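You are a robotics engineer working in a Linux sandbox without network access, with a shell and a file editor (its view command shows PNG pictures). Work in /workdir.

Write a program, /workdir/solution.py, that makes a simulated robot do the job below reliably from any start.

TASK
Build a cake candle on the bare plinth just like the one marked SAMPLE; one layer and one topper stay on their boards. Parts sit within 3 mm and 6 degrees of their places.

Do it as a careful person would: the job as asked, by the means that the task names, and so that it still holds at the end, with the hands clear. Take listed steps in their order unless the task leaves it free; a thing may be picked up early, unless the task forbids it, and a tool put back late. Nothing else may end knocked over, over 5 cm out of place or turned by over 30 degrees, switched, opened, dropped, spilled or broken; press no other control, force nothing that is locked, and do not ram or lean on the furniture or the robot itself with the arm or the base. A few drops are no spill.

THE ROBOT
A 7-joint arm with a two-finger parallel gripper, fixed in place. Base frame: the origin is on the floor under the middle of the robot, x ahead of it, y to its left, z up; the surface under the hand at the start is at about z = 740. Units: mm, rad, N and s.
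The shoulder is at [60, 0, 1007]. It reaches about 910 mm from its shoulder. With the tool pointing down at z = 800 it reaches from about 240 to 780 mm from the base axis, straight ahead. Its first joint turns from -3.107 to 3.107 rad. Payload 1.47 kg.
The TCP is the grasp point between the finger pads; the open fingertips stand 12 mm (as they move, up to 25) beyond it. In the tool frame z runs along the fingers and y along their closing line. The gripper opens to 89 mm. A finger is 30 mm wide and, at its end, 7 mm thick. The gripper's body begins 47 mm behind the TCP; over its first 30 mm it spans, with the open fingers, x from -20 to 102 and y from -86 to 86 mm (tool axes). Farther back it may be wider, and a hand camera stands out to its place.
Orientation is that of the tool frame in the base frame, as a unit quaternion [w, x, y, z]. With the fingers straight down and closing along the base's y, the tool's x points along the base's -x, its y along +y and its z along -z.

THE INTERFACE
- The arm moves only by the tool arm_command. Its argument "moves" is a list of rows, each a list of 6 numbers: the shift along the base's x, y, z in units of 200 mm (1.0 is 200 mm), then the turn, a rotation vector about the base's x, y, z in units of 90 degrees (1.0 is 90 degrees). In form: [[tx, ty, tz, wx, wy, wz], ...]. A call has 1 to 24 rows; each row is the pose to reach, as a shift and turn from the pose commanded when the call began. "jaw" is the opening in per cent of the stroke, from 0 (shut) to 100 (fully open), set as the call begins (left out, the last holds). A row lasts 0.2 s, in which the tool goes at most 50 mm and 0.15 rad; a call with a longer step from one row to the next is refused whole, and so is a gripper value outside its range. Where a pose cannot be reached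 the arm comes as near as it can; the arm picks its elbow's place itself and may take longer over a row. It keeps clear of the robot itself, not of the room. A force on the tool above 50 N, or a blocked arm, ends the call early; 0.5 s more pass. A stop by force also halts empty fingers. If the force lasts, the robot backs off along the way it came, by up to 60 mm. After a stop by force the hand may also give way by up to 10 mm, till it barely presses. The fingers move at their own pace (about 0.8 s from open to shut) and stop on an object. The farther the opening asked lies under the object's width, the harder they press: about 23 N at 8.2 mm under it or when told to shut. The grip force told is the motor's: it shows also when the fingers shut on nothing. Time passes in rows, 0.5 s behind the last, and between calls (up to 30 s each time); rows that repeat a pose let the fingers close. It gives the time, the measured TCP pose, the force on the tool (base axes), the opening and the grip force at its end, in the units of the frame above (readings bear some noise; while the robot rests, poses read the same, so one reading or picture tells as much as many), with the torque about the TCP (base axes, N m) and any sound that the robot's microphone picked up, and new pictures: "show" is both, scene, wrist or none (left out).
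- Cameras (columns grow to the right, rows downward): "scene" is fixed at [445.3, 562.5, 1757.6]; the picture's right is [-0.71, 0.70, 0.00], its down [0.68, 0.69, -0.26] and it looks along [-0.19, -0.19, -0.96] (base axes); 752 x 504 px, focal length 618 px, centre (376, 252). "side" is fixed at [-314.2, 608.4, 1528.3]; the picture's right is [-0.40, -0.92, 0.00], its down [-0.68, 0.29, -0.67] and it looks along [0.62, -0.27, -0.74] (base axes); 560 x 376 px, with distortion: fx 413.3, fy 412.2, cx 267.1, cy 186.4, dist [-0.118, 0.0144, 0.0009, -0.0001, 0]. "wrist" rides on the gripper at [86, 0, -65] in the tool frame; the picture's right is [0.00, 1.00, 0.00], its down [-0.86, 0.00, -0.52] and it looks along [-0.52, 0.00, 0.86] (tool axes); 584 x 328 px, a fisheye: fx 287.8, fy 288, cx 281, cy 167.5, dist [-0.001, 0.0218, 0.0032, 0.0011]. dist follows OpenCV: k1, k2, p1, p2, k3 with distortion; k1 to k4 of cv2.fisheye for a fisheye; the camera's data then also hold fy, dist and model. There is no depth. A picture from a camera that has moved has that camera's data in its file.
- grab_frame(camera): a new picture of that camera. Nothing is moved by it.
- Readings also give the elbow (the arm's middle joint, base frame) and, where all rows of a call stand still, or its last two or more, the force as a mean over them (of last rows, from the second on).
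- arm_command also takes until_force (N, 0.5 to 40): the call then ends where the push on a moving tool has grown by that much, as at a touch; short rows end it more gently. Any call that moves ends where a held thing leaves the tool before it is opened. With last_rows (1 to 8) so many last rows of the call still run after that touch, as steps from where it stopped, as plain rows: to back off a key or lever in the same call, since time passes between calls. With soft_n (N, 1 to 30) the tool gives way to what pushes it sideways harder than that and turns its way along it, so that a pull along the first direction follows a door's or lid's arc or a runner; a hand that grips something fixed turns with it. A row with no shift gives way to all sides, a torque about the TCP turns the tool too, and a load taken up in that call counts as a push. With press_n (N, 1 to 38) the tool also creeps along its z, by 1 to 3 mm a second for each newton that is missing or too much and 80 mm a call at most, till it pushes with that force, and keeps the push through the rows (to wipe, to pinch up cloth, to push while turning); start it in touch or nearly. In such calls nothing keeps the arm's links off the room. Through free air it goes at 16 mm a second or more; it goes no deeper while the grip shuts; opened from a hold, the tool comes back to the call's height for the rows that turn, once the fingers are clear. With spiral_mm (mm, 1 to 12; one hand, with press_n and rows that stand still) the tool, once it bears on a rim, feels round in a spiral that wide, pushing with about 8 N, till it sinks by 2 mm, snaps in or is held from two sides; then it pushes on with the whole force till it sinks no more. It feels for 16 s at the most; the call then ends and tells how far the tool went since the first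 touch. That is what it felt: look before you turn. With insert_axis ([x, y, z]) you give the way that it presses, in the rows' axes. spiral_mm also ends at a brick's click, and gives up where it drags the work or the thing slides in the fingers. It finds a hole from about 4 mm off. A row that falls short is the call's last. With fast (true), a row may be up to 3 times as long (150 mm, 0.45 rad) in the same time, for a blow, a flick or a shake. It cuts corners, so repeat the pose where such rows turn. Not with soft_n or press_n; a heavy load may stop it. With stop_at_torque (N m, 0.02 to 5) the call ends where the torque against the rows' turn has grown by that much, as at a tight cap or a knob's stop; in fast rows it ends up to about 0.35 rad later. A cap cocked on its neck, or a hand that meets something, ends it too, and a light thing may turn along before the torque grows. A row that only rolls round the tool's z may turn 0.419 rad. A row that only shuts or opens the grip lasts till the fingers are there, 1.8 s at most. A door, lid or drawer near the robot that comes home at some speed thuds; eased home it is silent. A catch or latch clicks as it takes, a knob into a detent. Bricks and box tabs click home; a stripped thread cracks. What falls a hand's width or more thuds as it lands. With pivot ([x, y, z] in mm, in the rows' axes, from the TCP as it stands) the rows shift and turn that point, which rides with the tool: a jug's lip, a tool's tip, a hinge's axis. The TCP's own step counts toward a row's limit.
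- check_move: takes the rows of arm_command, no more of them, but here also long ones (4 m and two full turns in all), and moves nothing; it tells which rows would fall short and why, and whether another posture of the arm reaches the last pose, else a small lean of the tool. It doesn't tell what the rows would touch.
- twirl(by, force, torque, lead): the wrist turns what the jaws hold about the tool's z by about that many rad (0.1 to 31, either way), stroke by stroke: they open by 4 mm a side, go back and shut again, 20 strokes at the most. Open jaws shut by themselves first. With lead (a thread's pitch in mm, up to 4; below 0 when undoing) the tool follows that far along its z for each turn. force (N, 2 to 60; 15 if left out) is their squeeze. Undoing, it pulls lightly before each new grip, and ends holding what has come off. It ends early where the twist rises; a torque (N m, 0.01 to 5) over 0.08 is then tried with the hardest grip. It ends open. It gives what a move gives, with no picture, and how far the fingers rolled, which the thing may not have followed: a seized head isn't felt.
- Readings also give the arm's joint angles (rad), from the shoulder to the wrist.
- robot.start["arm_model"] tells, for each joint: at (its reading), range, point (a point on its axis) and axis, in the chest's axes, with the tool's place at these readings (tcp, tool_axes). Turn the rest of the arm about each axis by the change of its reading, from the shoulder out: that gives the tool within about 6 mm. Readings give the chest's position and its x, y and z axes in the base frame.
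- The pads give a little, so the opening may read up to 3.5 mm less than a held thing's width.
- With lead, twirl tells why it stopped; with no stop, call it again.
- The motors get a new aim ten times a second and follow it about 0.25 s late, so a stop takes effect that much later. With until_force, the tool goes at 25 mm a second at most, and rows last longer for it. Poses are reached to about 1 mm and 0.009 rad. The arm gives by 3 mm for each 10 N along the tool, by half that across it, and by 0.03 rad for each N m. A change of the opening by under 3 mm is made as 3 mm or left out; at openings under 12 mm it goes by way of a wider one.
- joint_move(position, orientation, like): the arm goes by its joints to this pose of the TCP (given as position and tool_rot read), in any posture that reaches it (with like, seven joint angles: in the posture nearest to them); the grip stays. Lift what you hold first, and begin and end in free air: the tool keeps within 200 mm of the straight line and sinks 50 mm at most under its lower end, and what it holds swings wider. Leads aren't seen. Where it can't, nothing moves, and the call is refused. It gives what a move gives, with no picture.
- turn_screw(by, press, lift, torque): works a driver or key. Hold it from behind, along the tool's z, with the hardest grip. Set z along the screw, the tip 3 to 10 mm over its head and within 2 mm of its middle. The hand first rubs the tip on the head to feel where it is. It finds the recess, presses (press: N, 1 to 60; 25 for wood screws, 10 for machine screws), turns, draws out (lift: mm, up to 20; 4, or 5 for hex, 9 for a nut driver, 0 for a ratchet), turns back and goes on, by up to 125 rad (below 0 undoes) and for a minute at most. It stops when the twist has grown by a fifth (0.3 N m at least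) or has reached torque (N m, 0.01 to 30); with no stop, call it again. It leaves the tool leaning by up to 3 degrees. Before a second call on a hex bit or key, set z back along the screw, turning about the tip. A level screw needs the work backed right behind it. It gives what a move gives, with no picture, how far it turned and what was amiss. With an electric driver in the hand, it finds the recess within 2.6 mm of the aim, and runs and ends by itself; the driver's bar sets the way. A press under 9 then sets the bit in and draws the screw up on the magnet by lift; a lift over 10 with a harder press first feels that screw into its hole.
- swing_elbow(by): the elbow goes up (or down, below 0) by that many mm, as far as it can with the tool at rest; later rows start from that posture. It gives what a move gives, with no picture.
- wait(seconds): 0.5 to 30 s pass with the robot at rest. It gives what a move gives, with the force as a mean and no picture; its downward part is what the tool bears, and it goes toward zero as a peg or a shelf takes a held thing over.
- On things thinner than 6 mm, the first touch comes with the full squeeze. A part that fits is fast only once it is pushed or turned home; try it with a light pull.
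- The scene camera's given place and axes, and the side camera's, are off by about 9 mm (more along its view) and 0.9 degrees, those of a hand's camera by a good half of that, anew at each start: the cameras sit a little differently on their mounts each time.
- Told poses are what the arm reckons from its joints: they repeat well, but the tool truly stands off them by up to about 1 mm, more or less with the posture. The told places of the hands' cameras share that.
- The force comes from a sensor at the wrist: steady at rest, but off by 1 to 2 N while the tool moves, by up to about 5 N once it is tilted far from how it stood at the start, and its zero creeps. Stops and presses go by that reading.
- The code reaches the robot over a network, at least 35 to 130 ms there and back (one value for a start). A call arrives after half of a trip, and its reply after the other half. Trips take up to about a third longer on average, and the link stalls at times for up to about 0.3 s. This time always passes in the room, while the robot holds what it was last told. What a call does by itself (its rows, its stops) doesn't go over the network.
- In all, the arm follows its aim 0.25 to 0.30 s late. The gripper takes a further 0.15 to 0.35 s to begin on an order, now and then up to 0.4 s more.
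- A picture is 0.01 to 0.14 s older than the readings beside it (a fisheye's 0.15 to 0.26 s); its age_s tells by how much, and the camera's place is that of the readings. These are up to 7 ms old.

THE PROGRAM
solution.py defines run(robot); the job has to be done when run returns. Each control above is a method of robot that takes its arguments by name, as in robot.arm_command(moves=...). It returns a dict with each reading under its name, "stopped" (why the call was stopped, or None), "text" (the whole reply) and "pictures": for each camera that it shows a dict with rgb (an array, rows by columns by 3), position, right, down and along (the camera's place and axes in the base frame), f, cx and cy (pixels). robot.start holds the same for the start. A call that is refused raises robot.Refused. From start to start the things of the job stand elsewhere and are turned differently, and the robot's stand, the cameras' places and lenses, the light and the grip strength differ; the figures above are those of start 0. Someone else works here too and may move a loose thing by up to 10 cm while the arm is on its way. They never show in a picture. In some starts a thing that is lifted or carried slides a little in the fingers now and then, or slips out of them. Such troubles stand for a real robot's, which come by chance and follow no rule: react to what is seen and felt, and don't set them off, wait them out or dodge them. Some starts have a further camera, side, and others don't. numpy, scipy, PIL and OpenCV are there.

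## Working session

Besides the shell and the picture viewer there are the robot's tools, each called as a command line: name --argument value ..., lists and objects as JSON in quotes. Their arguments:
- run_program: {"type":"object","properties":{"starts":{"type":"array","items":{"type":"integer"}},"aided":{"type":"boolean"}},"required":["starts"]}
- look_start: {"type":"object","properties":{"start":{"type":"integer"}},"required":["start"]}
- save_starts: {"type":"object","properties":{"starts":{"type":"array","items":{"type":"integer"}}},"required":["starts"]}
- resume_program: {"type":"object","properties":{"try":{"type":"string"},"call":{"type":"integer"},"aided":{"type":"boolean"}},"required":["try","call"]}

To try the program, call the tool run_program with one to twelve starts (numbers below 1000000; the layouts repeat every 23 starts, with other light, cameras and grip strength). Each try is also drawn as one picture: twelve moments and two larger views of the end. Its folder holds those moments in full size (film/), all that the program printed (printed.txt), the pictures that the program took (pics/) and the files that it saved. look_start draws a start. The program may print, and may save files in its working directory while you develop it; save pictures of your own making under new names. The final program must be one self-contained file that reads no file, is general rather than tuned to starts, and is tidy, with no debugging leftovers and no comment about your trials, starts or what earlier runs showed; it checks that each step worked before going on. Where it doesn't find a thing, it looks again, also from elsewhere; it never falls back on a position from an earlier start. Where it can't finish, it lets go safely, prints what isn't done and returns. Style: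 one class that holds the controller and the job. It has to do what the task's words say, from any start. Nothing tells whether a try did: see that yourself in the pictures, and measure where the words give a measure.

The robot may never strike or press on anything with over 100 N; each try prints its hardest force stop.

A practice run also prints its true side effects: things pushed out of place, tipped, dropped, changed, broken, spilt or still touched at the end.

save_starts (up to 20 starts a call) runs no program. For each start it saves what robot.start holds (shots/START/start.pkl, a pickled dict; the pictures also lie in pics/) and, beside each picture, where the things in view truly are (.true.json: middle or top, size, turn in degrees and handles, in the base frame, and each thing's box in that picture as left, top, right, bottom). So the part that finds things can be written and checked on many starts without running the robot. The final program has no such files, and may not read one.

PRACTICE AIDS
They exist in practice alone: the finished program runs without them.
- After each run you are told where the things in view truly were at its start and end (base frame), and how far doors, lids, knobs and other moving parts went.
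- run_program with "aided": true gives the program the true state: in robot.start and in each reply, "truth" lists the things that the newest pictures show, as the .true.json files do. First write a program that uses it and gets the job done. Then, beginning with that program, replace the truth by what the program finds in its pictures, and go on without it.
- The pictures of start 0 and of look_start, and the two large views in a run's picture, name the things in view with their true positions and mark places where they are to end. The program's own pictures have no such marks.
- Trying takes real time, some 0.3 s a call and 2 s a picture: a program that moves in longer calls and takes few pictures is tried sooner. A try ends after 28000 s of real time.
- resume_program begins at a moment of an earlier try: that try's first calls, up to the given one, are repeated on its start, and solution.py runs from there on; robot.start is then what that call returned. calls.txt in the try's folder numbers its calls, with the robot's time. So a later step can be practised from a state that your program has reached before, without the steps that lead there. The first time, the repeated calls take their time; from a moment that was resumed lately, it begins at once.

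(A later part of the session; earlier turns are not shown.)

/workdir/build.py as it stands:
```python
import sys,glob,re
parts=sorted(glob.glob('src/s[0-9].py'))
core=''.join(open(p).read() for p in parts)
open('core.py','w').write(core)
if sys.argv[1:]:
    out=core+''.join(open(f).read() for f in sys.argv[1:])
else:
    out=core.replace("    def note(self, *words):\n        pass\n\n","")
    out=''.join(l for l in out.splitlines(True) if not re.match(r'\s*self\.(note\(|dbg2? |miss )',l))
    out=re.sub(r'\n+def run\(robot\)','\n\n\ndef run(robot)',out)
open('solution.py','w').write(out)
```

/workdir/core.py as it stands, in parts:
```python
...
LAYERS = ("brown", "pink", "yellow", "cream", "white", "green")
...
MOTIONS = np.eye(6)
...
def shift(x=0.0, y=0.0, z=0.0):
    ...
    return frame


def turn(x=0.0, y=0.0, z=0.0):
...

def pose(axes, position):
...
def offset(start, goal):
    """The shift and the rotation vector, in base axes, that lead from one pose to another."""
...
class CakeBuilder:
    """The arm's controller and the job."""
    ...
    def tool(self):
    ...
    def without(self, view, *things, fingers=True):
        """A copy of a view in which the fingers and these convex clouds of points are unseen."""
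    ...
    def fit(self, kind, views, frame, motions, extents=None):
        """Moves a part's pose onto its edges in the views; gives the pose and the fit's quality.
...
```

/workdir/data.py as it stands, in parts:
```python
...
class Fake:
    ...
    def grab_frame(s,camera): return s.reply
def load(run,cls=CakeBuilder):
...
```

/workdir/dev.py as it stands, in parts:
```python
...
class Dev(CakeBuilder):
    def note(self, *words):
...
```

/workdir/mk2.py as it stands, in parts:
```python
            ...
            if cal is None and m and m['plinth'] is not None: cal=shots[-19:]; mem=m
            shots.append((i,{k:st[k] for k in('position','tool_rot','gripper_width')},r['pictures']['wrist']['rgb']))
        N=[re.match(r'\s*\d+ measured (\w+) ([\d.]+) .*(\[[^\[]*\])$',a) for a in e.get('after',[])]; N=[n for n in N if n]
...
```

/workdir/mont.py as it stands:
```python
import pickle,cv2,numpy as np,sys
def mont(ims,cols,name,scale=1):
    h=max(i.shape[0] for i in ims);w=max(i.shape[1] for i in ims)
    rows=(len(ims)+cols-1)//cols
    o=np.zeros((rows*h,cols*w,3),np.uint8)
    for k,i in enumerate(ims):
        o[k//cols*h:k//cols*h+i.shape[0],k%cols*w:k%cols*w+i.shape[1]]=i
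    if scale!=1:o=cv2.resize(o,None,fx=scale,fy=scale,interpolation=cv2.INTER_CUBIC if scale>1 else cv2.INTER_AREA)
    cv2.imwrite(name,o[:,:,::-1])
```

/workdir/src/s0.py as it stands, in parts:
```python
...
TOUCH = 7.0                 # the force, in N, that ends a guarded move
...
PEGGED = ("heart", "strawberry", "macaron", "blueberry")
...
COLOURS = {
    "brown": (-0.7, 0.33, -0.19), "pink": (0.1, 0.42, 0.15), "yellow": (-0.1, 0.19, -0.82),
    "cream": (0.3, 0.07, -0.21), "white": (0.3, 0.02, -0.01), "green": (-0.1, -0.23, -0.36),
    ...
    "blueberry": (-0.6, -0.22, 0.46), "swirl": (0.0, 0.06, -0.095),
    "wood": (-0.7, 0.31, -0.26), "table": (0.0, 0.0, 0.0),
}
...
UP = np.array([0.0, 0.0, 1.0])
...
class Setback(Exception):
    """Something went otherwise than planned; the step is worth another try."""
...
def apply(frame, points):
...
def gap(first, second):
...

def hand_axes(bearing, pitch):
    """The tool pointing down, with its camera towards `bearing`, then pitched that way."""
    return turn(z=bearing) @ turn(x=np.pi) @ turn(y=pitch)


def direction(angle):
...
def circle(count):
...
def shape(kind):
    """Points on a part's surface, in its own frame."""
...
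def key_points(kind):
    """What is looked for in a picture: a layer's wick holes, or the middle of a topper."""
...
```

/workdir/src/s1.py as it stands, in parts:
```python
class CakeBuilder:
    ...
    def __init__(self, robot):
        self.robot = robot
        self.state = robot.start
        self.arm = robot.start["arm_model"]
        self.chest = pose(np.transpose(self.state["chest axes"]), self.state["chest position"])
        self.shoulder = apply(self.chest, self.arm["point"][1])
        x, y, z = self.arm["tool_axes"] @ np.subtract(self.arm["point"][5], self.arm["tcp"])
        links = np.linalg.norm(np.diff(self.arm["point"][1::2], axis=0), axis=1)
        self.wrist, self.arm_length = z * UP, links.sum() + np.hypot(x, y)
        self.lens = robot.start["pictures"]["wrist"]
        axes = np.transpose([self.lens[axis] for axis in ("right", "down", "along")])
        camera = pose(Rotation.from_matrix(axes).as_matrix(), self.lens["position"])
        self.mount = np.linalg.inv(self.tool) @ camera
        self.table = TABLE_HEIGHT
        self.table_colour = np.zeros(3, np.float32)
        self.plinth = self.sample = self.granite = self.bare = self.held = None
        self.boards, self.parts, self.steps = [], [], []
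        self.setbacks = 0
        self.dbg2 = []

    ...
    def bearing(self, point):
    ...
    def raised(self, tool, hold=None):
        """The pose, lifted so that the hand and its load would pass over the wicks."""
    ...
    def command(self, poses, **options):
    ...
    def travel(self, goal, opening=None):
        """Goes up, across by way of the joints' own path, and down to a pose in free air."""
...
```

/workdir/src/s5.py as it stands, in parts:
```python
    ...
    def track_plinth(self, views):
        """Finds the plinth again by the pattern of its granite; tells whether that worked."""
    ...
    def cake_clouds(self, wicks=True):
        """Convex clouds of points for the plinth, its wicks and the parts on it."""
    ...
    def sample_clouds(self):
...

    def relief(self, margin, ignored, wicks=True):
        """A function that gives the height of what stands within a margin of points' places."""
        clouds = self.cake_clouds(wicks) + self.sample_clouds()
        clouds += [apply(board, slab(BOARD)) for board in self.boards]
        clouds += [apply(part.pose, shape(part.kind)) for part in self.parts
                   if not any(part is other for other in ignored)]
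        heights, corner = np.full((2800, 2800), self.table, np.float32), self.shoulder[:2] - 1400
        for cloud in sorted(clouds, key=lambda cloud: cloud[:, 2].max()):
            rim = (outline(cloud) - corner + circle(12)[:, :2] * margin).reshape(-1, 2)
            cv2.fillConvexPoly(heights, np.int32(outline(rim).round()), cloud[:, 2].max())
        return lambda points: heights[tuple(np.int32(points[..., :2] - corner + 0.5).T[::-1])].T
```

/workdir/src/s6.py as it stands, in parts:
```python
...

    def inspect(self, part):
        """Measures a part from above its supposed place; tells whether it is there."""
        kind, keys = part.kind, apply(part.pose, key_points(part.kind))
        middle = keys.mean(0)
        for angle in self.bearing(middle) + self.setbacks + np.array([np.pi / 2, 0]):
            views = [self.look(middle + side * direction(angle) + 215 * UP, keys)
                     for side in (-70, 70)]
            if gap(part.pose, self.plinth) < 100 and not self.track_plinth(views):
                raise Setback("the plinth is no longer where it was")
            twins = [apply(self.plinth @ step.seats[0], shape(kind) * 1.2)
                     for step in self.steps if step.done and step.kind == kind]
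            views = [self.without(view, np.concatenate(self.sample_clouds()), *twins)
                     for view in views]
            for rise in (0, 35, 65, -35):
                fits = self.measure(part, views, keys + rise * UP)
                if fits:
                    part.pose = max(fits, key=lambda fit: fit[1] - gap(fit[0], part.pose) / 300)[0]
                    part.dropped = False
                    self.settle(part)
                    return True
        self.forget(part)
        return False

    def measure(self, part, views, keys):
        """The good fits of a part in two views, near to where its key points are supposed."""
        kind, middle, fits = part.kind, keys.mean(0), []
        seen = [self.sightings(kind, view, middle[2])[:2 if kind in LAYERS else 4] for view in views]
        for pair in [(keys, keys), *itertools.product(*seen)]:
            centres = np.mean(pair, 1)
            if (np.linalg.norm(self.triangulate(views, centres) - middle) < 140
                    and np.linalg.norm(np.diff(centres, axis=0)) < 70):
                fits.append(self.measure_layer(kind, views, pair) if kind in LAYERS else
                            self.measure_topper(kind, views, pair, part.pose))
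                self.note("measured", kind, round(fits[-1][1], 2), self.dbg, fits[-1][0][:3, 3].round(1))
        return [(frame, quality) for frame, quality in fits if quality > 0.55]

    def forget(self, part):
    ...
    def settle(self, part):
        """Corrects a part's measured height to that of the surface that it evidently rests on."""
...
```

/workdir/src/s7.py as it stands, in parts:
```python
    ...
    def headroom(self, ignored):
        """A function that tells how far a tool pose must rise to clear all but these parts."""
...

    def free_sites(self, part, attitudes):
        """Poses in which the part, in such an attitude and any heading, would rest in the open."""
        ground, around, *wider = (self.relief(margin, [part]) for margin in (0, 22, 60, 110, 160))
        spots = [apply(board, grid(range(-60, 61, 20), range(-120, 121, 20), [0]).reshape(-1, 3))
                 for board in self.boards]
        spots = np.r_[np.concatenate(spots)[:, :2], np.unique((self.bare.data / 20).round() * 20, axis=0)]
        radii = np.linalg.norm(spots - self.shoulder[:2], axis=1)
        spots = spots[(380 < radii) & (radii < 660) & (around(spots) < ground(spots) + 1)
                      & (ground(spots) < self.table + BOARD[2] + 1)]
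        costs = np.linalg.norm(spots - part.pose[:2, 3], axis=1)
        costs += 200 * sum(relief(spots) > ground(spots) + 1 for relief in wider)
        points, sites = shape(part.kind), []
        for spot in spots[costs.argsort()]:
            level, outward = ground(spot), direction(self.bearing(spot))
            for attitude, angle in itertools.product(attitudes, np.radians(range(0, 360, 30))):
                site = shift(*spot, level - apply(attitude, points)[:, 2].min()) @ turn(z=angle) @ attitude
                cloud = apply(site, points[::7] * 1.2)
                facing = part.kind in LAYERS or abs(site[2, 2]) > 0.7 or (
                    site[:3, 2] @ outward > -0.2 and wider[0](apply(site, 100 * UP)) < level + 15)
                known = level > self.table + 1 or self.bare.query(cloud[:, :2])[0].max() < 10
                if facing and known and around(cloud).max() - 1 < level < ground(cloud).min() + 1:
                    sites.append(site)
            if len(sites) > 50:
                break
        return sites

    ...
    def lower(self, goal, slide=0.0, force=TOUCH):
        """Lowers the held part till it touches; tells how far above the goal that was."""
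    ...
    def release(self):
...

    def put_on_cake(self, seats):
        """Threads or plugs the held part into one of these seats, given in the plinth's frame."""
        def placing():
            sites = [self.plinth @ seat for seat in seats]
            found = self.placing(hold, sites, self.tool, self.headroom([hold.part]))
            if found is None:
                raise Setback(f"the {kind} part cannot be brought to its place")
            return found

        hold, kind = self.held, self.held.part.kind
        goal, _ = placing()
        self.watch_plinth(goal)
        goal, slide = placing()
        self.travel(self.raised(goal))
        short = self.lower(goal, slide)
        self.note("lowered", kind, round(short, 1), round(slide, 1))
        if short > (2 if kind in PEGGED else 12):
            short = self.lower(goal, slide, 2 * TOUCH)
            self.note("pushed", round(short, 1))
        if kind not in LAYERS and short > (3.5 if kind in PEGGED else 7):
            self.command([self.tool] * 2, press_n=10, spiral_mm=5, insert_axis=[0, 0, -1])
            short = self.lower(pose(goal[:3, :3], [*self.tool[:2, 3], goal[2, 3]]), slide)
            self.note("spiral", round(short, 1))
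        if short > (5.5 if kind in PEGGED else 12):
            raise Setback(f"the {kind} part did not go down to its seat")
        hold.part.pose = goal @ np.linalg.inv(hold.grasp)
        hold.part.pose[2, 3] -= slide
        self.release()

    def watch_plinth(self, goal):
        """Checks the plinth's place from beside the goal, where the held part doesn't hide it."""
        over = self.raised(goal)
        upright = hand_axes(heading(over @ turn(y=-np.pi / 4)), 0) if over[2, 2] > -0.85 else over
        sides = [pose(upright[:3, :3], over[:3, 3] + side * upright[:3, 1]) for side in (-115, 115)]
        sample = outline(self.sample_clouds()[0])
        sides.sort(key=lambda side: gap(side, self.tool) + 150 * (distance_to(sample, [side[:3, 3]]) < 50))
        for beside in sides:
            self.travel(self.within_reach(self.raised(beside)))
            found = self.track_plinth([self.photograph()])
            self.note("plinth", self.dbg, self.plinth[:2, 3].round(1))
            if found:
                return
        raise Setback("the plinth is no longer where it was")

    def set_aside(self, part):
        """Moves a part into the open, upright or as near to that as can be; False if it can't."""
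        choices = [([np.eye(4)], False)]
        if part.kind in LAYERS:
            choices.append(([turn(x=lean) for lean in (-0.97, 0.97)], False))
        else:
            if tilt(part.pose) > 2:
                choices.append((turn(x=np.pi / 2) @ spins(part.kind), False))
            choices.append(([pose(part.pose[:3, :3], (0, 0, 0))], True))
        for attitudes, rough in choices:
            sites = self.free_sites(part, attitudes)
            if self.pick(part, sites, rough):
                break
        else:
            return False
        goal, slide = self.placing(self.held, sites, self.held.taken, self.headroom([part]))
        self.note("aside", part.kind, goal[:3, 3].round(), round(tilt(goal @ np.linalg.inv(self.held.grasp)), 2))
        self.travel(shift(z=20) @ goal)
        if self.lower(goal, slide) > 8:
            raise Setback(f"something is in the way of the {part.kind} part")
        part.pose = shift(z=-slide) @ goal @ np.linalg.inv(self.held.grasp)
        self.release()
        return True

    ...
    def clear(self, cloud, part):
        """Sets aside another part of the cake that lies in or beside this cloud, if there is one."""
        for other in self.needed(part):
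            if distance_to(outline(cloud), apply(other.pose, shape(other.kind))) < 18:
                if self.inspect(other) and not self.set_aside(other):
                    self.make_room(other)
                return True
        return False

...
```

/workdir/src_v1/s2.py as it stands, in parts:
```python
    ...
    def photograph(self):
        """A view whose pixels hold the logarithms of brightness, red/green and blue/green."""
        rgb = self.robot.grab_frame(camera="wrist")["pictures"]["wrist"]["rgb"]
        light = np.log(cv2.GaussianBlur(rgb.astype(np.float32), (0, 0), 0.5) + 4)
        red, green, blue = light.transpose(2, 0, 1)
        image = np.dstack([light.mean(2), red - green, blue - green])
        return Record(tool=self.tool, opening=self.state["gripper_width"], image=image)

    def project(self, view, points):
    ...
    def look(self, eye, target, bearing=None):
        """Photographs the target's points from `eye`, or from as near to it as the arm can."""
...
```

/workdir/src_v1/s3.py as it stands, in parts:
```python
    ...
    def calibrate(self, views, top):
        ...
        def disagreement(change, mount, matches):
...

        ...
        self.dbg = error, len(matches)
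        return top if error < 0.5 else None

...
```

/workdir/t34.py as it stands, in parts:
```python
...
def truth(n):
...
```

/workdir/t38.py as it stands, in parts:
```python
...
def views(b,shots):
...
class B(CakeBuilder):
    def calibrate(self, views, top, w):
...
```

View /workdir/v/a.png

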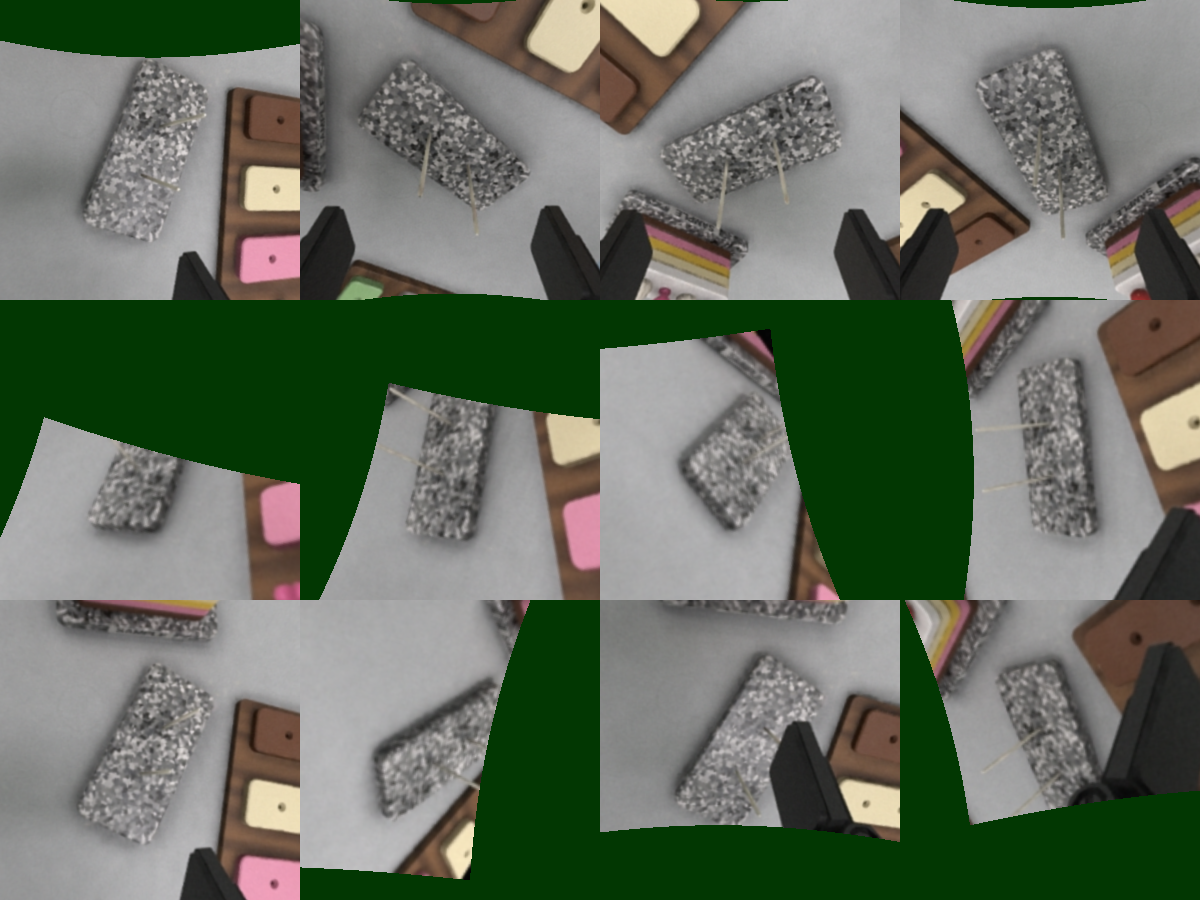

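```bash
cd /workdir && cat > t41.py <<'E'
from data import *
import sys
for run in sys.argv[1:]:
    L=pickle.load(open(glob.glob(f'runs/*{run}/log.pkl')[-1],'rb')); r=Fake(); r.start=L[0]['reply']; b=CakeBuilder(r); out=[]
    for i,e in enumerate(L):
        r=e['reply']
        if e['call']=='grab_frame':
            p=r['pictures']['wrist']; ax=np.transpose([p[a] for a in('right','down','along')]); cam=pose(Rotation.from_matrix(ax).as_matrix(),p['position']); d=offset(b.tool@b.mount,cam)
            out.append((i,np.linalg.norm(d[0]),1000*np.linalg.norm(d[1]),p.get('age_s',np.nan),*b.state['joint angles']))
        elif 'tool_rot' in r: b.state=r
    A=np.array(out); print(run,'max',A[:,1:4].max(0),list(p.keys()))
    if len(sys.argv)==2: print(A[:20])
E
python3 t41.py 234
```

```text
234 max [1.82 3.24 0.24] ['position', 'right', 'down', 'along', 'f', 'cx', 'cy', 'fy', 'dist', 'model', 'age_s', 'rgb']
[[ 3.    1.12  0.97  0.23  0.34 -0.73  0.02  2.92  0.03  0.41 -0.02]
 [ 5.    1.62  2.08  0.22  0.82 -0.73  0.12  2.92  0.16  0.42 -0.1 ]
 [ 7.    1.13  1.7   0.23  1.32 -0.73  0.17  2.91  0.27  0.43 -0.19]
 [ 9.    1.39  2.32  0.23  1.18 -0.21  0.28  2.4   0.09  0.61 -0.06]
 [11.    1.41  1.22  0.24  0.85 -0.2   0.05  2.39  0.02  0.61 -0.02]
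 [13.    1.23  0.85  0.21  0.58 -0.21 -0.22  2.39 -0.09  0.61  0.06]
 [15.    1.12  1.03  0.22  0.56  0.22 -0.21  2.04  0.13  0.34 -0.09]
 [17.    1.38  1.03  0.24  0.86  0.22  0.04  2.04 -0.04  0.34  0.03]
 [19.    1.11  3.24  0.22  1.22  0.22  0.24  2.04 -0.12  0.34  0.08]
 [21.    1.39  2.01  0.22  1.3   0.65  0.2   1.4  -0.2   0.57  0.12]
 [23.    1.09  0.88  0.22  0.87  0.64  0.05  1.4  -0.04  0.56  0.02]
 [25.    1.16  2.15  0.24  0.42  0.64 -0.09  1.41  0.08  0.56 -0.04]
 [27.    1.21  2.23  0.22  0.95  0.38  0.04  1.89 -0.11  0.54  0.21]
 [29.    1.19  0.97  0.22  0.91  0.91 -0.15  0.93  0.11  1.31  1.11]
 [31.    0.74  1.46  0.23  1.1   0.74 -0.39  1.24  0.28  1.2   2.22]
 [33.    1.47  1.69  0.22  0.86  1.03  0.04  0.7  -0.04  1.4   0.02]
 [35.    1.35  2.54  0.22  0.68  0.38  0.08  1.88  0.02  0.54 -0.14]
 [37.    0.86  2.25  0.23  0.52  0.77  0.39  1.27  0.04  1.06 -1.3 ]
 [39.    0.49  1.46  0.22  0.61  0.8   0.48  1.2  -0.35  1.24 -2.19]
 [42.    1.47  1.96  0.23  0.29  0.41 -0.2   1.78  0.15  0.43 -0.1 ]]
```

```bash
cd /workdir && cat > t41.py <<'E'
from data import *
import sys
np.set_printoptions(precision=5)
for run in sys.argv[1:]:
    L=pickle.load(open(glob.glob(f'runs/*{run}/log.pkl')[-1],'rb')); r=Fake(); r.start=L[0]['reply']; b=CakeBuilder(r); out=[]
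    for i,e in enumerate(L):
        r=e['reply']
        if e['call']=='grab_frame':
            p=r['pictures']['wrist']; ax=np.transpose([p[a] for a in('right','down','along')]); cam=pose(Rotation.from_matrix(ax).as_matrix(),p['position']); d=offset(b.mount,np.linalg.inv(b.tool)@cam)
            out.append((i,*d[0],*1000*d[1]))
            if i==3: print(b.state['position'],b.state['tool_rot'],p['position'],p['right'],list(r.keys()))
        elif 'tool_rot' in r: b.state=r
    np.set_printoptions(precision=2)
    A=np.array(out); print(run,'mean',A[:,1:].mean(0),'std',A[:,1:].std(0),'max',np.abs(A[:,1:]-A[:,1:].mean(0)).max(0))
    if len(sys.argv)==2: print(A[:20])
E
python3 t41.py 234; python3 t41.py 241 230 250 | grep mean
```

```text
[396.9, 124.9, 951.2] [-0.047, 0.948, 0.172, 0.264] [ 435.5  139.2 1050.4] [ 0.3511 -0.9363  0.0014] ['stopped', 'text', 'taken', 'pictures']
234 mean [0.79 0.76 0.05 0.67 0.48 0.21] std [0.41 0.38 0.22 0.83 0.83 0.79] max [1.25 1.24 0.63 2.19 1.99 1.95]
[[ 3.    0.84  0.64  0.39  0.78 -0.52  0.24]
 [ 5.    0.81  1.36  0.36  2.07  0.05  0.19]
 [ 7.    0.38  1.06 -0.07 -0.76  0.31  1.49]
 [ 9.    0.29  1.35 -0.14  0.37  2.22  0.57]
 [11.    0.87  1.09  0.2   0.13  0.54  1.09]
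 [13.    0.96  0.76  0.1   0.84  0.05  0.13]
 [15.    0.98  0.53  0.    0.35  0.57 -0.78]
 [17.    0.77  1.08  0.37  0.96  0.34  0.13]
 [19.    0.33  1.01 -0.33  2.86  1.52 -0.09]
 [21.    0.33  1.34 -0.06 -0.    0.05  2.01]
 [23.    0.79  0.72  0.21 -0.41  0.53  0.57]
 [25.    0.98  0.54  0.31  1.95 -0.85  0.33]
 [27.    0.67  1.01  0.03  2.01  0.68 -0.67]
 [29.    1.17  0.2  -0.03  0.27 -0.35  0.86]
 [31.    0.69 -0.26  0.1  -0.38 -1.31 -0.53]
 [33.    1.04  1.04 -0.02  1.58  0.6   0.01]
 [35.    0.68  1.16 -0.14  1.55  1.52  1.32]
 [37.    0.03  0.84 -0.19  1.1   1.83  0.72]
 [39.   -0.46  0.15 -0.01  0.25  1.14 -0.89]
 [42.    1.3   0.32  0.61  1.11 -1.51 -0.56]]
241 mean [ 0.32 -1.21  0.1   1.46 -1.33 -0.07] std [0.3  0.51 0.19 1.02 1.01 0.85] max [1.21 1.27 0.6  2.94 2.4  1.91]
230 mean [-0.07 -0.96  0.04 -1.27 -0.05 -1.19] std [0.32 0.29 0.18 0.95 0.76 0.82] max [0.78 1.04 0.54 2.47 2.   1.97]
250 mean [ 0.58  0.54  0.05  1.76 -1.79  0.73] std [0.34 0.32 0.18 0.89 0.99 0.8 ] max [0.71 0.97 0.44 2.33 3.48 2.01]
```

```bash
cd /workdir && sed -i "s/{k:st\[k\] for k in('position','tool_rot','gripper_width')},r\['pictures'\]\['wrist'\]\['rgb'\]/dict({k:st[k] for k in('position','tool_rot','gripper_width')},cam={k:v for k,v in r['pictures']['wrist'].items() if k!='rgb'}),r['pictures']['wrist']['rgb']/" mk2.py && rm cache2/* && python3 mk2.py && cat > t42.py <<'E'
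from t38 import *
def campose(p): return pose(Rotation.from_matrix(np.transpose([p[a] for a in('right','down','along')])).as_matrix(),p['position'])
def views2(b,shots,m0,mix):
    V=views(b,shots)
    for v,(i,st,_) in zip(V,shots):
        c=campose(st['cam']); t=c@np.linalg.inv(m0); d=offset(v.tool@m0,c); c0=v.tool@m0
        v.tool=pose((turn(*d[1]*mix[1])@c0)[:3,:3],c0[:3,3]+d[0]*mix[0])@np.linalg.inv(m0)
    return V
MIX=((0,0),(1,1),(0.5,0.5),(0,1),(-0.5,-0.5))
def one(f):
    C=pickle.load(open(f,'rb')); r=Fake(); r.start=C['start']; b=B(r); out=[]
    D=[]
    for i,st,_ in C['cal']: b.state=st; D.append(np.linalg.inv(b.tool)@campose(st['cam']))
    n0=np.mean(D,0); n0=pose(Rotation.from_matrix(n0[:3,:3]).as_matrix(),n0[:3,3])
    for k,v in C['mem'].items(): setattr(b,k,v)
    m0,P0=b.mount,b.plinth
    for mix in MIX:
        V=views2(b,C['cal'],n0,mix); V=V[12:]+[b.without(v) for v in V[:12]]; b.mount=m0
        P,e,n=b.calibrate(V,P0,0); out.append((P[2,3]-756,e))
    return f[7:-4],np.array(out)
if __name__=='__main__':
    with mp.Pool(2) as pool: R=pool.map(one,sorted(glob.glob('cache2/02*.pkl')),1)
    for f,o in R: print(f,o[:,1],o[:,0].round(1))
    A=np.array([r[1] for r in R]); print(A[:,:,1].mean(0),A[:,:,0].std(0))
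E
timeout 500 python3 t42.py
```

```text
021_start211 [0.27 0.24 0.21 0.18 0.35] [0.9 0.3 0.5 1.  1.1]
021_start218 [0.3  0.24 0.27 0.28 0.34] [0.3 0.4 0.4 0.5 0.2]
021_start219 [0.33 0.31 0.31 0.28 0.36] [-0.7 -1.4 -1.1 -0.8 -0.5]
021_start227 [0.22 0.14 0.16 0.17 0.31] [ 0.7 -0.5  0.1  0.7  1.4]
022_start230 [0.25 0.21 0.23 0.24 0.3 ] [ 0.3 -0.3 -0.   0.4  0.6]
022_start231 [0.24 0.25 0.23 0.27 0.28] [-1.3 -1.2 -1.4 -1.1 -1.3]
022_start232 [0.23 0.16 0.16 0.2  0.33] [-0.8 -0.6 -0.7 -0.2 -0.8]
022_start233 [0.24 0.27 0.23 0.19 0.3 ] [ 0.2 -0.1  0.   0.5  0.5]
022_start234 [0.49 0.43 0.47 0.43 0.52] [3.  1.3 2.2 2.4 3.8]
022_start241 [0.42 0.34 0.39 0.37 0.46] [-1.8 -1.6 -1.6 -1.1 -1.8]
022_start242 [0.29 0.22 0.26 0.3  0.34] [ 0.5 -0.1  0.4 -0.1  0.8]
022_start244 [0.18 0.2  0.17 0.2  0.22] [ 0.5 -0.3  0.1  0.8  0.8]
022_start247 [0.27 0.21 0.22 0.26 0.36] [1.2 1.5 1.1 1.5 1.4]
022_start250 [0.22 0.16 0.17 0.17 0.31] [ 0.1 -0.9 -0.4  0.1  0.5]
022_start251 [0.24 0.17 0.14 0.2  0.37] [-0.  -0.5 -0.2  0.2  0.1]
022_start252 [0.19 0.21 0.15 0.17 0.29] [-0.4 -0.4 -0.4  0.2 -0.2]
[0.27 0.23 0.24 0.24 0.34] [1.07 0.83 0.91 0.88 1.26]
```

```bash
cd /workdir && cat > t41.py <<'E'
from data import *
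import sys
for run in sys.argv[1:]:
    L=pickle.load(open(glob.glob(f'runs/*{run}/log.pkl')[-1],'rb')); r=Fake(); r.start=L[0]['reply']; b=CakeBuilder(r); T=[];C=[]
    for i,e in enumerate(L):
        r=e['reply']
        if e['call']=='grab_frame':
            p=r['pictures']['wrist']; ax=np.transpose([p[a] for a in('right','down','along')]); C.append(pose(Rotation.from_matrix(ax).as_matrix(),p['position'])); T.append(b.tool)
        elif 'tool_rot' in r: b.state=r
    def res(x):
        o=[]
        for t,c in zip(T,C):
            t2=pose((turn(*x[3:6]/1000)@t)[:3,:3],t[:3,3]+x[:3]); d=offset(t2,c@np.linalg.inv(b.mount@shift(*x[6:9])@turn(*x[9:]/1000))); o.append(np.r_[d[0],d[1]*1000])
        return np.array(o)
    f=optimize.least_squares(lambda x:res(x).ravel(),np.zeros(12)); print(run,'base',f.x[:6],'tool',f.x[6:],'res',res(f.x).std(0))
E
python3 t41.py 234 241 230 250 251
```

```text
234 base [ 0.74 -0.09 -0.5   0.05  0.37  0.45] tool [ 0.3  -0.26 -0.78  0.65 -0.56  0.29] res [0.16 0.16 0.16 0.8  0.74 0.84]
241 base [-0.04  0.81 -0.58  0.03  1.31 -1.59] tool [-1.08  0.34 -0.56 -0.89 -0.03 -2.17] res [0.15 0.13 0.17 0.81 0.72 0.9 ]
230 base [-0.25  0.56 -0.39  0.1  -0.71 -1.7 ] tool [-0.6   0.35 -0.23 -0.45  1.79 -2.05] res [0.14 0.16 0.17 0.71 0.77 0.83]
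250 base [ 0.45 -0.17 -0.4  -0.05  1.09  0.71] tool [ 0.18 -0.28 -0.62 -1.27 -1.46  0.48] res [0.17 0.17 0.17 0.77 0.73 0.8 ]
251 base [ 0.78  0.09 -0.52 -0.14  0.7  -1.18] tool [-0.11 -0.22 -0.94 -0.62  0.58 -0.9 ] res [0.17 0.18 0.18 0.7  0.83 0.81]
```

```bash
cd /workdir && cat > t43.py <<'E'
from t42 import *
def views3(b,shots,n0,mode):
    V=views(b,shots)
    for v,(i,st,_) in zip(V,shots):
        t=campose(st['cam'])@np.linalg.inv(n0)
        if mode==1: v.tool=pose(t[:3,:3],v.tool[:3,3])
        if mode==2: v.tool=t
    return V
MODES=((0,0),(1,0),(2,0),(1,1))
def one(f):
    C=pickle.load(open(f,'rb')); r=Fake(); r.start=C['start']; b=B(r); n0=b.mount; T=truth(int(f[:-4].split('start')[1])); out=[]; info=[]
    for k,v in C['mem'].items(): setattr(b,k,v)
    m0,P0=b.mount,b.plinth
    for mode,w in MODES:
        V=views3(b,C['cal'],n0,mode); V=V[12:]+[b.without(v) for v in V[:12]]; b.mount=m0; P=P0.copy()
        if w: P[2,3]=756
        P,e,n=b.calibrate(V,P,w); info.append((P[2,3]-756,e)); E=[]
        for k,(raw,shots) in C['pairs'].items():
            if k not in LAYERS: continue
            t=T[k+' wax layer']
            if np.linalg.norm((raw-t['centre'])[:2])>7: continue
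            F=shift(*raw)@turn(z=np.radians(t['yaw'])); F,q=b.fit(k,views3(b,shots,n0,mode),F,MOTIONS[[0,1,2,5]])
            E.append(F[:3,3]+[0,0,6]-t['centre'])
        out.append(np.array(E).reshape(-1,3))
    return f[7:-4],np.array(info),out
if __name__=='__main__':
    with mp.Pool(2) as pool: R=pool.map(one,sorted(glob.glob('cache2/*.pkl')),1)
    for f,i,o in R:
        if len(o[0]) and max(np.hypot(*e[:,:2].T).max() for e in o)>1.8: print(f,i[:,0].round(1),i[:,1],'xy max',[round(float(np.hypot(*e[:,:2].T).max()),1) for e in o],'z',[round(float(e[:,2].mean()),1) for e in o])
    for w in range(4): E=np.concatenate([r[2][w] for r in R]); print(MODES[w],len(E),E.mean(0),np.sqrt((E**2).mean(0)),np.mean([r[1][w,1] for r in R]).round(3),np.std([r[1][w,0] for r in R]).round(2))
E
timeout 570 python3 t43.py
```

```text
013_start170 [1.3 1.1 0.3 0. ] [0.3  0.25 0.24 0.23] xy max [2.1, 2.1, 2.4, 2.1] z [1.6, 1.1, 0.4, 0.0]
017_start190 [-0.3  0.2 -0.1  0. ] [0.21 0.2  0.22 0.2 ] xy max [2.0, 1.6, 1.9, 1.7] z [0.0, 1.1, 0.8, 0.9]
021_start219 [-0.7 -0.9 -1.4  0. ] [0.33 0.27 0.32 0.29] xy max [2.5, 2.5, 3.2, 2.7] z [0.4, 0.1, -0.1, 1.0]
021_start227 [ 0.7  0.6 -0.5  0. ] [0.22 0.17 0.14 0.19] xy max [0.7, 1.0, 1.9, 0.8] z [1.5, 1.2, 0.3, 0.6]
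022_start233 [ 0.2  0.4 -0.1  0. ] [0.24 0.17 0.27 0.19] xy max [2.1, 2.0, 2.3, 2.0] z [0.7, 1.0, 0.1, 0.5]
022_start234 [3.  2.3 1.4 0. ] [0.49 0.41 0.42 0.47] xy max [4.3, 4.0, 4.2, 3.8] z [4.8, 3.6, 2.7, 1.0]
(0, 0) 160 [ 0.04 -0.25  0.91] [0.69 0.84 1.57] 0.256 0.9
(1, 0) 160 [ 0.05 -0.26  0.93] [0.7  0.79 1.4 ] 0.209 0.78
(2, 0) 160 [ 0.17 -0.21  0.48] [0.95 0.91 1.12] 0.221 0.7
(1, 1) 160 [ 0.06 -0.24  0.77] [0.74 0.78 1.06] 0.224 0.0
```

```bash
cd /workdir && cp -r src src_v2 && python3 - <<'E'
import re
def sub(f,a,b):
    s=open(f).read(); assert s.count(a)==1,(f,a,s.count(a)); open(f,'w').write(s.replace(a,b))
sub('src/s0.py','"brown": (-0.7, 0.33, -0.19)','"brown": (-0.7, 0.345, -0.21)')
sub('src/s0.py','"wood": (-0.7, 0.31, -0.26)','"wood": (-0.7, 0.3, -0.255)')
sub('src/s0.py','''def hand_axes(''','''def camera_pose(picture):
    axes = np.transpose([picture[axis] for axis in ("right", "down", "along")])
    return pose(Rotation.from_matrix(axes).as_matrix(), picture["position"])


def hand_axes(''')
sub('src/s1.py','''        axes = np.transpose([self.lens[axis] for axis in ("right", "down", "along")])
        camera = pose(Rotation.from_matrix(axes).as_matrix(), self.lens["position"])
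        self.mount = np.linalg.inv(self.tool) @ camera
''','''        self.mount = self.told_mount = np.linalg.inv(self.tool) @ camera_pose(self.lens)
''')
sub('src/s2.py','''        rgb = self.robot.grab_frame(camera="wrist")["pictures"]["wrist"]["rgb"]
        light = np.log(cv2.GaussianBlur(rgb.astype(np.float32), (0, 0), 0.5) + 4)
''','''        picture = self.robot.grab_frame(camera="wrist")["pictures"]["wrist"]
        light = np.log(cv2.GaussianBlur(np.float32(picture["rgb"]), (0, 0), 0.5) + 4)
''')
sub('src/s2.py','''        return Record(tool=self.tool, opening=self.state["gripper_width"], image=image)
''','''        # The camera's axes are told more finely than the tool's.
        tool = pose(camera_pose(picture)[:3, :3] @ self.told_mount[:3, :3].T, self.tool[:3, 3])
        return Record(tool=tool, opening=self.state["gripper_width"], image=image)
''')
sub('src/s3.py','return top if error < 0.5 else None','return top if error < 0.8 else None')
sub('src/s5.py','''    def relief(self, margin, ignored, wicks=True):
        """A function that gives the height of what stands within a margin of points' places."""
        clouds = self.cake_clouds(wicks) + self.sample_clouds()
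''','''    def relief(self, margin, ignored, wicks=True, reserved=()):
        """A function that gives the height of what stands within a margin of points' places."""
        clouds = [*self.cake_clouds(wicks), *self.sample_clouds(), *reserved]
''')
s=open('src/s6.py').read(); i=s.index('    def inspect('); j=s.index('    def measure(')
s=s[:i]+'''    def close_views(self, part):
        """Pairs of views from above a part's supposed place, each pair from other sides."""
        kind, keys = part.kind, apply(part.pose, key_points(part.kind))
        middle = keys.mean(0)
        for angle in self.bearing(middle) + self.setbacks + np.array([np.pi / 2, 0]):
            views = [self.look(middle + side * direction(angle) + 215 * UP, keys)
                     for side in (-70, 70)]
            if gap(part.pose, self.plinth) < 100 and not self.track_plinth(views):
                raise Setback("the plinth is no longer where it was")
            twins = [apply(self.plinth @ step.seats[0], shape(kind) * 1.2)
                     for step in self.steps if step.done and step.kind == kind]
            yield [self.without(view, np.concatenate(self.sample_clouds()), *twins)
                   for view in views]

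    def inspect(self, part):
        """Measures a part at or near its supposed place; tells whether it is there."""
        keys, fits = apply(part.pose, key_points(part.kind)), []
        for found in (self.measure(part, views, keys + rise * UP)
                      for views in self.close_views(part) for rise in (0, 35, 65, -35)):
            fits += found
            if any(quality > 0.7 or part.kind not in LAYERS for _, quality in fits):
                break
        if not fits:
            self.forget(part)
            return False
        part.pose = max(fits, key=lambda fit: fit[1] - gap(fit[0], part.pose) / 300)[0]
        part.dropped = False
        self.settle(part)
        return True

'''+s[j:]; open('src/s6.py','w').write(s)
sub('src/s7.py','''    def free_sites(self, part, attitudes):
        """Poses in which the part, in such an attitude and any heading, would rest in the open."""
        ground, around, *wider = (self.relief(margin, [part]) for margin in (0, 22, 60, 110, 160))
''','''    def free_sites(self, part, attitudes, reserved):
        """Poses in which the part, in such an attitude and any heading, would rest in the open."""
        ground, around, *wider = (self.relief(margin, [part], reserved=reserved)
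                                  for margin in (0, 22, 60, 110, 160))
''')
sub('src/s7.py','def set_aside(self, part):','def set_aside(self, part, reserved=()):')
sub('src/s7.py','self.free_sites(part, attitudes)','self.free_sites(part, attitudes, reserved)')
sub('src/s7.py','not self.set_aside(other):','not self.set_aside(other, [cloud]):')
s=open('src/s7.py').read(); i=s.index('    def put_on_cake('); j=s.index('    def watch_plinth(')
s=s[:i]+'''    def thread(self, goal, slide):
        """Lowers a layer over the wicks; while it lands on their tips, tries places round about."""
        for aside in (np.zeros(3), *circle(6) * 2.5):
            aim = shift(*aside) @ goal
            self.travel(self.raised(aim))
            self.note("thread", aside.round(1), round(slide, 1))
            if any(self.lower(aim, slide, force) < 12 for force in (TOUCH, 2 * TOUCH)):
                return True
        return False

    def plug(self, goal, slide):
        """Lowers a topper into its hole or over its wick, feeling round for it if need be."""
        push, search, limit = (2, 3.5, 5.5) if self.held.part.kind in PEGGED else (12, 7, 12)
        self.travel(self.raised(goal))
        short = self.lower(goal, slide)
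        self.note("lowered", self.held.part.kind, round(short, 1), round(slide, 1))
        if short > push:
            short = self.lower(goal, slide, 2 * TOUCH)
            self.note("pushed", round(short, 1))
        if short > search:
            self.command([self.tool] * 2, press_n=10, spiral_mm=5, insert_axis=[0, 0, -1])
            short = self.lower(pose(goal[:3, :3], [*self.tool[:2, 3], goal[2, 3]]), slide)
            self.note("spiral", round(short, 1))
        return short < limit

    def put_on_cake(self, seats):
        """Threads or plugs the held part into one of these seats, given in the plinth's frame."""
        def placing():
            sites = [self.plinth @ seat for seat in seats]
            found = self.placing(hold, sites, self.tool, self.headroom([hold.part]))
            if found is None:
                raise Setback(f"the {kind} part cannot be brought to its place")
            return found

        hold, kind = self.held, self.held.part.kind
        self.watch_plinth(placing()[0])
        goal, slide = placing()
        if not (self.thread if kind in LAYERS else self.plug)(goal, slide):
            raise Setback(f"the {kind} part did not go down to its seat")
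        hold.part.pose = shift(z=-slide) @ goal @ np.linalg.inv(hold.grasp)
        self.release()

'''+s[j:]; open('src/s7.py','w').write(s)
E
cat > e5.py <<'E'


_thread=Dev.thread
def thread(self,goal,slide):
    k=sum(s.done for s in self.steps); e=direction(k*1.3+0.4)*(3.5+0.5*k)
    self.note('ERROR',e); return _thread(self,shift(*e)@goal,slide)
Dev.thread=thread
_ss=Dev.study_sample
def ss(self):
    _ss(self); self.steps=self.steps[:5]
Dev.study_sample=ss
E
python3 build.py rec.py dev.py e5.py && python3 -c "import solution"
```

```text
(no output)
```

run_program --starts '[234,242]'

```text
start 234: the program ran to its end; ended at 459 s after 275 calls; force stops 0; side effects: none; picture: runs/023_start234/film.png
truly, at the start (base frame, mm): cake plinth middle [493.0, 521.0, 791.0], turned 33.0 degrees; brown wax layer middle [700.0, 385.0, 758.0], turned -49.0 degrees; pink wax layer middle [579.0, 280.0, 758.0], turned -49.0 degrees; yellow wax layer middle [217.0, 655.0, 758.0], turned -56.0 degrees; cream wax layer middle [639.0, 333.0, 758.0], turned -49.0 degrees; white wax layer middle [284.0, 700.0, 758.0], turned -56.0 degrees; cream swirl middle [163.0, 618.0, 761.0], turned -56.0 degrees; cream swirl middle [529.0, 237.0, 761.0], turned -49.0 degrees; wax macaron middle [563.0, 198.0, 756.0], turned -49.0 degrees; wax heart middle [495.0, 276.0, 759.0], turned -49.0 degrees; wax strawberry middle [133.0, 661.0, 759.0], turned -56.0 degrees
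truly, at the end (base frame, mm): cake plinth middle [488.0, 518.0, 791.0], turned 33.0 degrees; brown wax layer middle [489.0, 518.0, 762.0], turned 33.0 degrees; pink wax layer middle [488.0, 518.0, 774.0], turned 33.0 degrees; yellow wax layer middle [488.0, 518.0, 786.0], turned -147.0 degrees; cream wax layer middle [488.0, 517.0, 798.0], turned -147.0 degrees; white wax layer middle [488.0, 517.0, 810.0], turned -146.0 degrees; cream swirl middle [163.0, 618.0, 761.0], turned -56.0 degrees; cream swirl middle [529.0, 237.0, 761.0], turned -49.0 degrees; wax macaron middle [563.0, 198.0, 756.0], turned -49.0 degrees; wax heart middle [495.0, 276.0, 759.0], turned -49.0 degrees; wax strawberry middle [133.0, 661.0, 759.0], turned -56.0 degrees; wax blueberry middle [192.0, 575.0, 756.0], turned -56.0 degrees; strawberry layer board middle [255.0, 680.0, 751.0], turned -56.0 degrees; green wax layer middle [350.0, 744.0, 758.0], turned -56.0 degrees; sample cake candle middle [646.0, 623.0, 791.0], turned -38.0 degrees; macaron layer board middle [614.0, 311.0, 751.0], turned -49.0 degrees
The sample, from the bottom up: brown, pink, yellow, cream, white, heart, strawberry, macaron
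Setback: the cream part slipped out of the fingers.
Setback: the yellow part slipped out of the fingers.
The cake candle is finished.
t 458.7 cpu 44 calls 276

start 242: the program ran to its end; ended at 404 s after 245 calls; force stops 0; side effects: none; picture: runs/023_start242/film.png
truly, at the start (base frame, mm): cake plinth middle [396.0, 515.0, 791.0], turned -41.0 degrees; brown wax layer middle [734.0, 426.0, 758.0], turned -48.0 degrees; pink wax layer middle [615.0, 319.0, 758.0], turned -48.0 degrees; yellow wax layer middle [188.0, 616.0, 758.0], turned -47.0 degrees; cream wax layer middle [675.0, 373.0, 758.0], turned -48.0 degrees; white wax layer middle [246.0, 671.0, 758.0], turned -47.0 degrees; cream swirl middle [140.0, 570.0, 761.0], turned -47.0 degrees; cream swirl middle [566.0, 275.0, 761.0], turned -48.0 degrees; wax macaron middle [601.0, 236.0, 756.0], turned -48.0 degrees; wax heart middle [531.0, 314.0, 759.0], turned -48.0 degrees; wax strawberry middle [105.0, 608.0, 759.0], turned -47.0 degrees; macaron layer board middle [649.0, 350.0, 751.0], turned -48.0 degrees
truly, at the end (base frame, mm): cake plinth middle [395.0, 515.0, 791.0], turned -41.0 degrees; brown wax layer middle [395.0, 516.0, 762.0], turned -41.0 degrees; pink wax layer middle [395.0, 515.0, 774.0], turned -41.0 degrees; yellow wax layer middle [394.0, 515.0, 786.0], turned -41.0 degrees; cream wax layer middle [395.0, 514.0, 798.0], turned -41.0 degrees; white wax layer middle [396.0, 515.0, 810.0], turned -41.0 degrees; cream swirl middle [140.0, 570.0, 761.0], turned -47.0 degrees; cream swirl middle [566.0, 275.0, 761.0], turned -48.0 degrees; wax macaron middle [601.0, 236.0, 756.0], turned -48.0 degrees; wax heart middle [531.0, 314.0, 759.0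], turned -48.0 degrees; wax strawberry middle [105.0, 608.0, 759.0], turned -47.0 degrees; wax blueberry middle [176.0, 533.0, 756.0], turned -47.0 degrees; strawberry layer board middle [222.0, 647.0, 751.0], turned -47.0 degrees; green wax layer middle [304.0, 726.0, 758.0], turned -47.0 degrees; sample cake candle middle [543.0, 664.0, 791.0], turned -24.0 degrees; macaron layer board middle [649.0, 350.0, 751.0], turned -48.0 degrees
The sample, from the bottom up: brown, pink, yellow, cream, white, heart, strawberry, macaron
The cake candle is finished.
t 403.9 cpu 39 calls 246
```

```bash
cd /workdir && for r in 234 242; do grep -E "ERROR|thread|aside|drag|seat.*\[-?[0-3]\.[0-9], -?[0-3]\.[0-9]," runs/023_start$r/notes.txt | cut -c1-100; echo; done
```

```text
  65 aside cream [360.0, 360.0, 763.0] 0.0
  85 aside cream [360.0, 360.0, 763.0] 0.0
  95 drag brown [-34.0, -30.0, 0.0] 0.35 hook [30.0, 26.0, 23.0]
 115 ERROR [3.22, 1.36, 0.0]
 116 thread [0.0, 0.0, 0.0] 19.9
 120 thread [2.5, 0.0, 0.0] 19.9
 124 thread [1.3, 2.2, 0.0] 19.9
 128 thread [-1.2, 2.2, 0.0] 19.9
 132 thread [-2.5, 0.0, 0.0] 19.9
 139 seat brown [0.5, -0.7, 0.0, 0.0]
 152 ERROR [-0.52, 3.97, 0.0]
 153 thread [0.0, 0.0, 0.0] 7.9
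 157 thread [2.5, 0.0, 0.0] 7.9
 161 thread [1.3, 2.2, 0.0] 7.9
 165 thread [-1.2, 2.2, 0.0] 7.9
 169 thread [-2.5, 0.0, 0.0] 7.9
 173 thread [-1.3, -2.2, 0.0] 7.9
 180 seat pink [-0.6, 0.2, 0.0, 0.4]
 204 ERROR [-4.45, 0.64, 0.0]
 205 thread [0.0, 0.0, 0.0] 0.0
 214 seat yellow [-0.3, 0.8, 0.0, 0.1]
 227 ERROR [-2.0, -4.58, 0.0]
 228 thread [0.0, 0.0, 0.0] 0.0
 236 seat cream [-0.8, -0.9, 0.0, 0.4]
 249 ERROR [4.27, -3.47, 0.0]
 250 thread [0.0, 0.0, 0.0] 0.0
 254 thread [2.5, 0.0, 0.0] 0.0
 258 thread [1.3, 2.2, 0.0] 0.0
 262 thread [-1.2, 2.2, 0.0] 0.0
 266 thread [-2.5, 0.0, 0.0] 0.0
 275 seat white [-0.5, -0.2, 0.0, 0.6]

  58 aside pink [420.0, 320.0, 764.0] 0.0
  78 aside cream [574.0, 135.0, 764.0] 0.0
  89 drag brown [-71.0, -64.0, 0.0] 0.6 hook [26.0, 24.0, 24.0]
 109 ERROR [3.22, 1.36, 0.0]
 110 thread [0.0, 0.0, 0.0] 19.9
 114 thread [2.5, 0.0, 0.0] 19.9
 118 thread [1.3, 2.2, 0.0] 19.9
 122 thread [-1.2, 2.2, 0.0] 19.9
 126 thread [-2.5, 0.0, 0.0] 19.9
 133 seat brown [0.9, -0.1, -0.0, 0.1]
 146 ERROR [-0.52, 3.97, 0.0]
 147 thread [0.0, 0.0, 0.0] 7.9
 151 thread [2.5, 0.0, 0.0] 7.9
 155 thread [1.3, 2.2, 0.0] 7.9
 159 thread [-1.2, 2.2, 0.0] 7.9
 163 thread [-2.5, 0.0, 0.0] 7.9
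 167 thread [-1.3, -2.2, 0.0] 7.9
 175 seat pink [0.5, 0.1, -0.0, 0.0]
 188 ERROR [-4.45, 0.64, 0.0]
 189 thread [0.0, 0.0, 0.0] 0.0
 193 thread [2.5, 0.0, 0.0] 0.0
 200 seat yellow [0.8, -0.0, -0.0, 0.1]
 213 ERROR [-2.0, -4.58, 0.0]
 214 thread [0.0, 0.0, 0.0] 0.0
 223 seat cream [-0.4, 0.6, -0.0, 0.1]
 236 ERROR [4.27, -3.47, 0.0]
 237 thread [0.0, 0.0, 0.0] 0.0
 245 seat white [-0.9, 0.2, -0.0, 0.3]
```

```bash
cd /workdir && python3 build.py rec.py dev.py && python3 -c "import solution" && df -h /workdir | tail -1
```

```text
/dev/vda        252G   12G   70G  15% /
```

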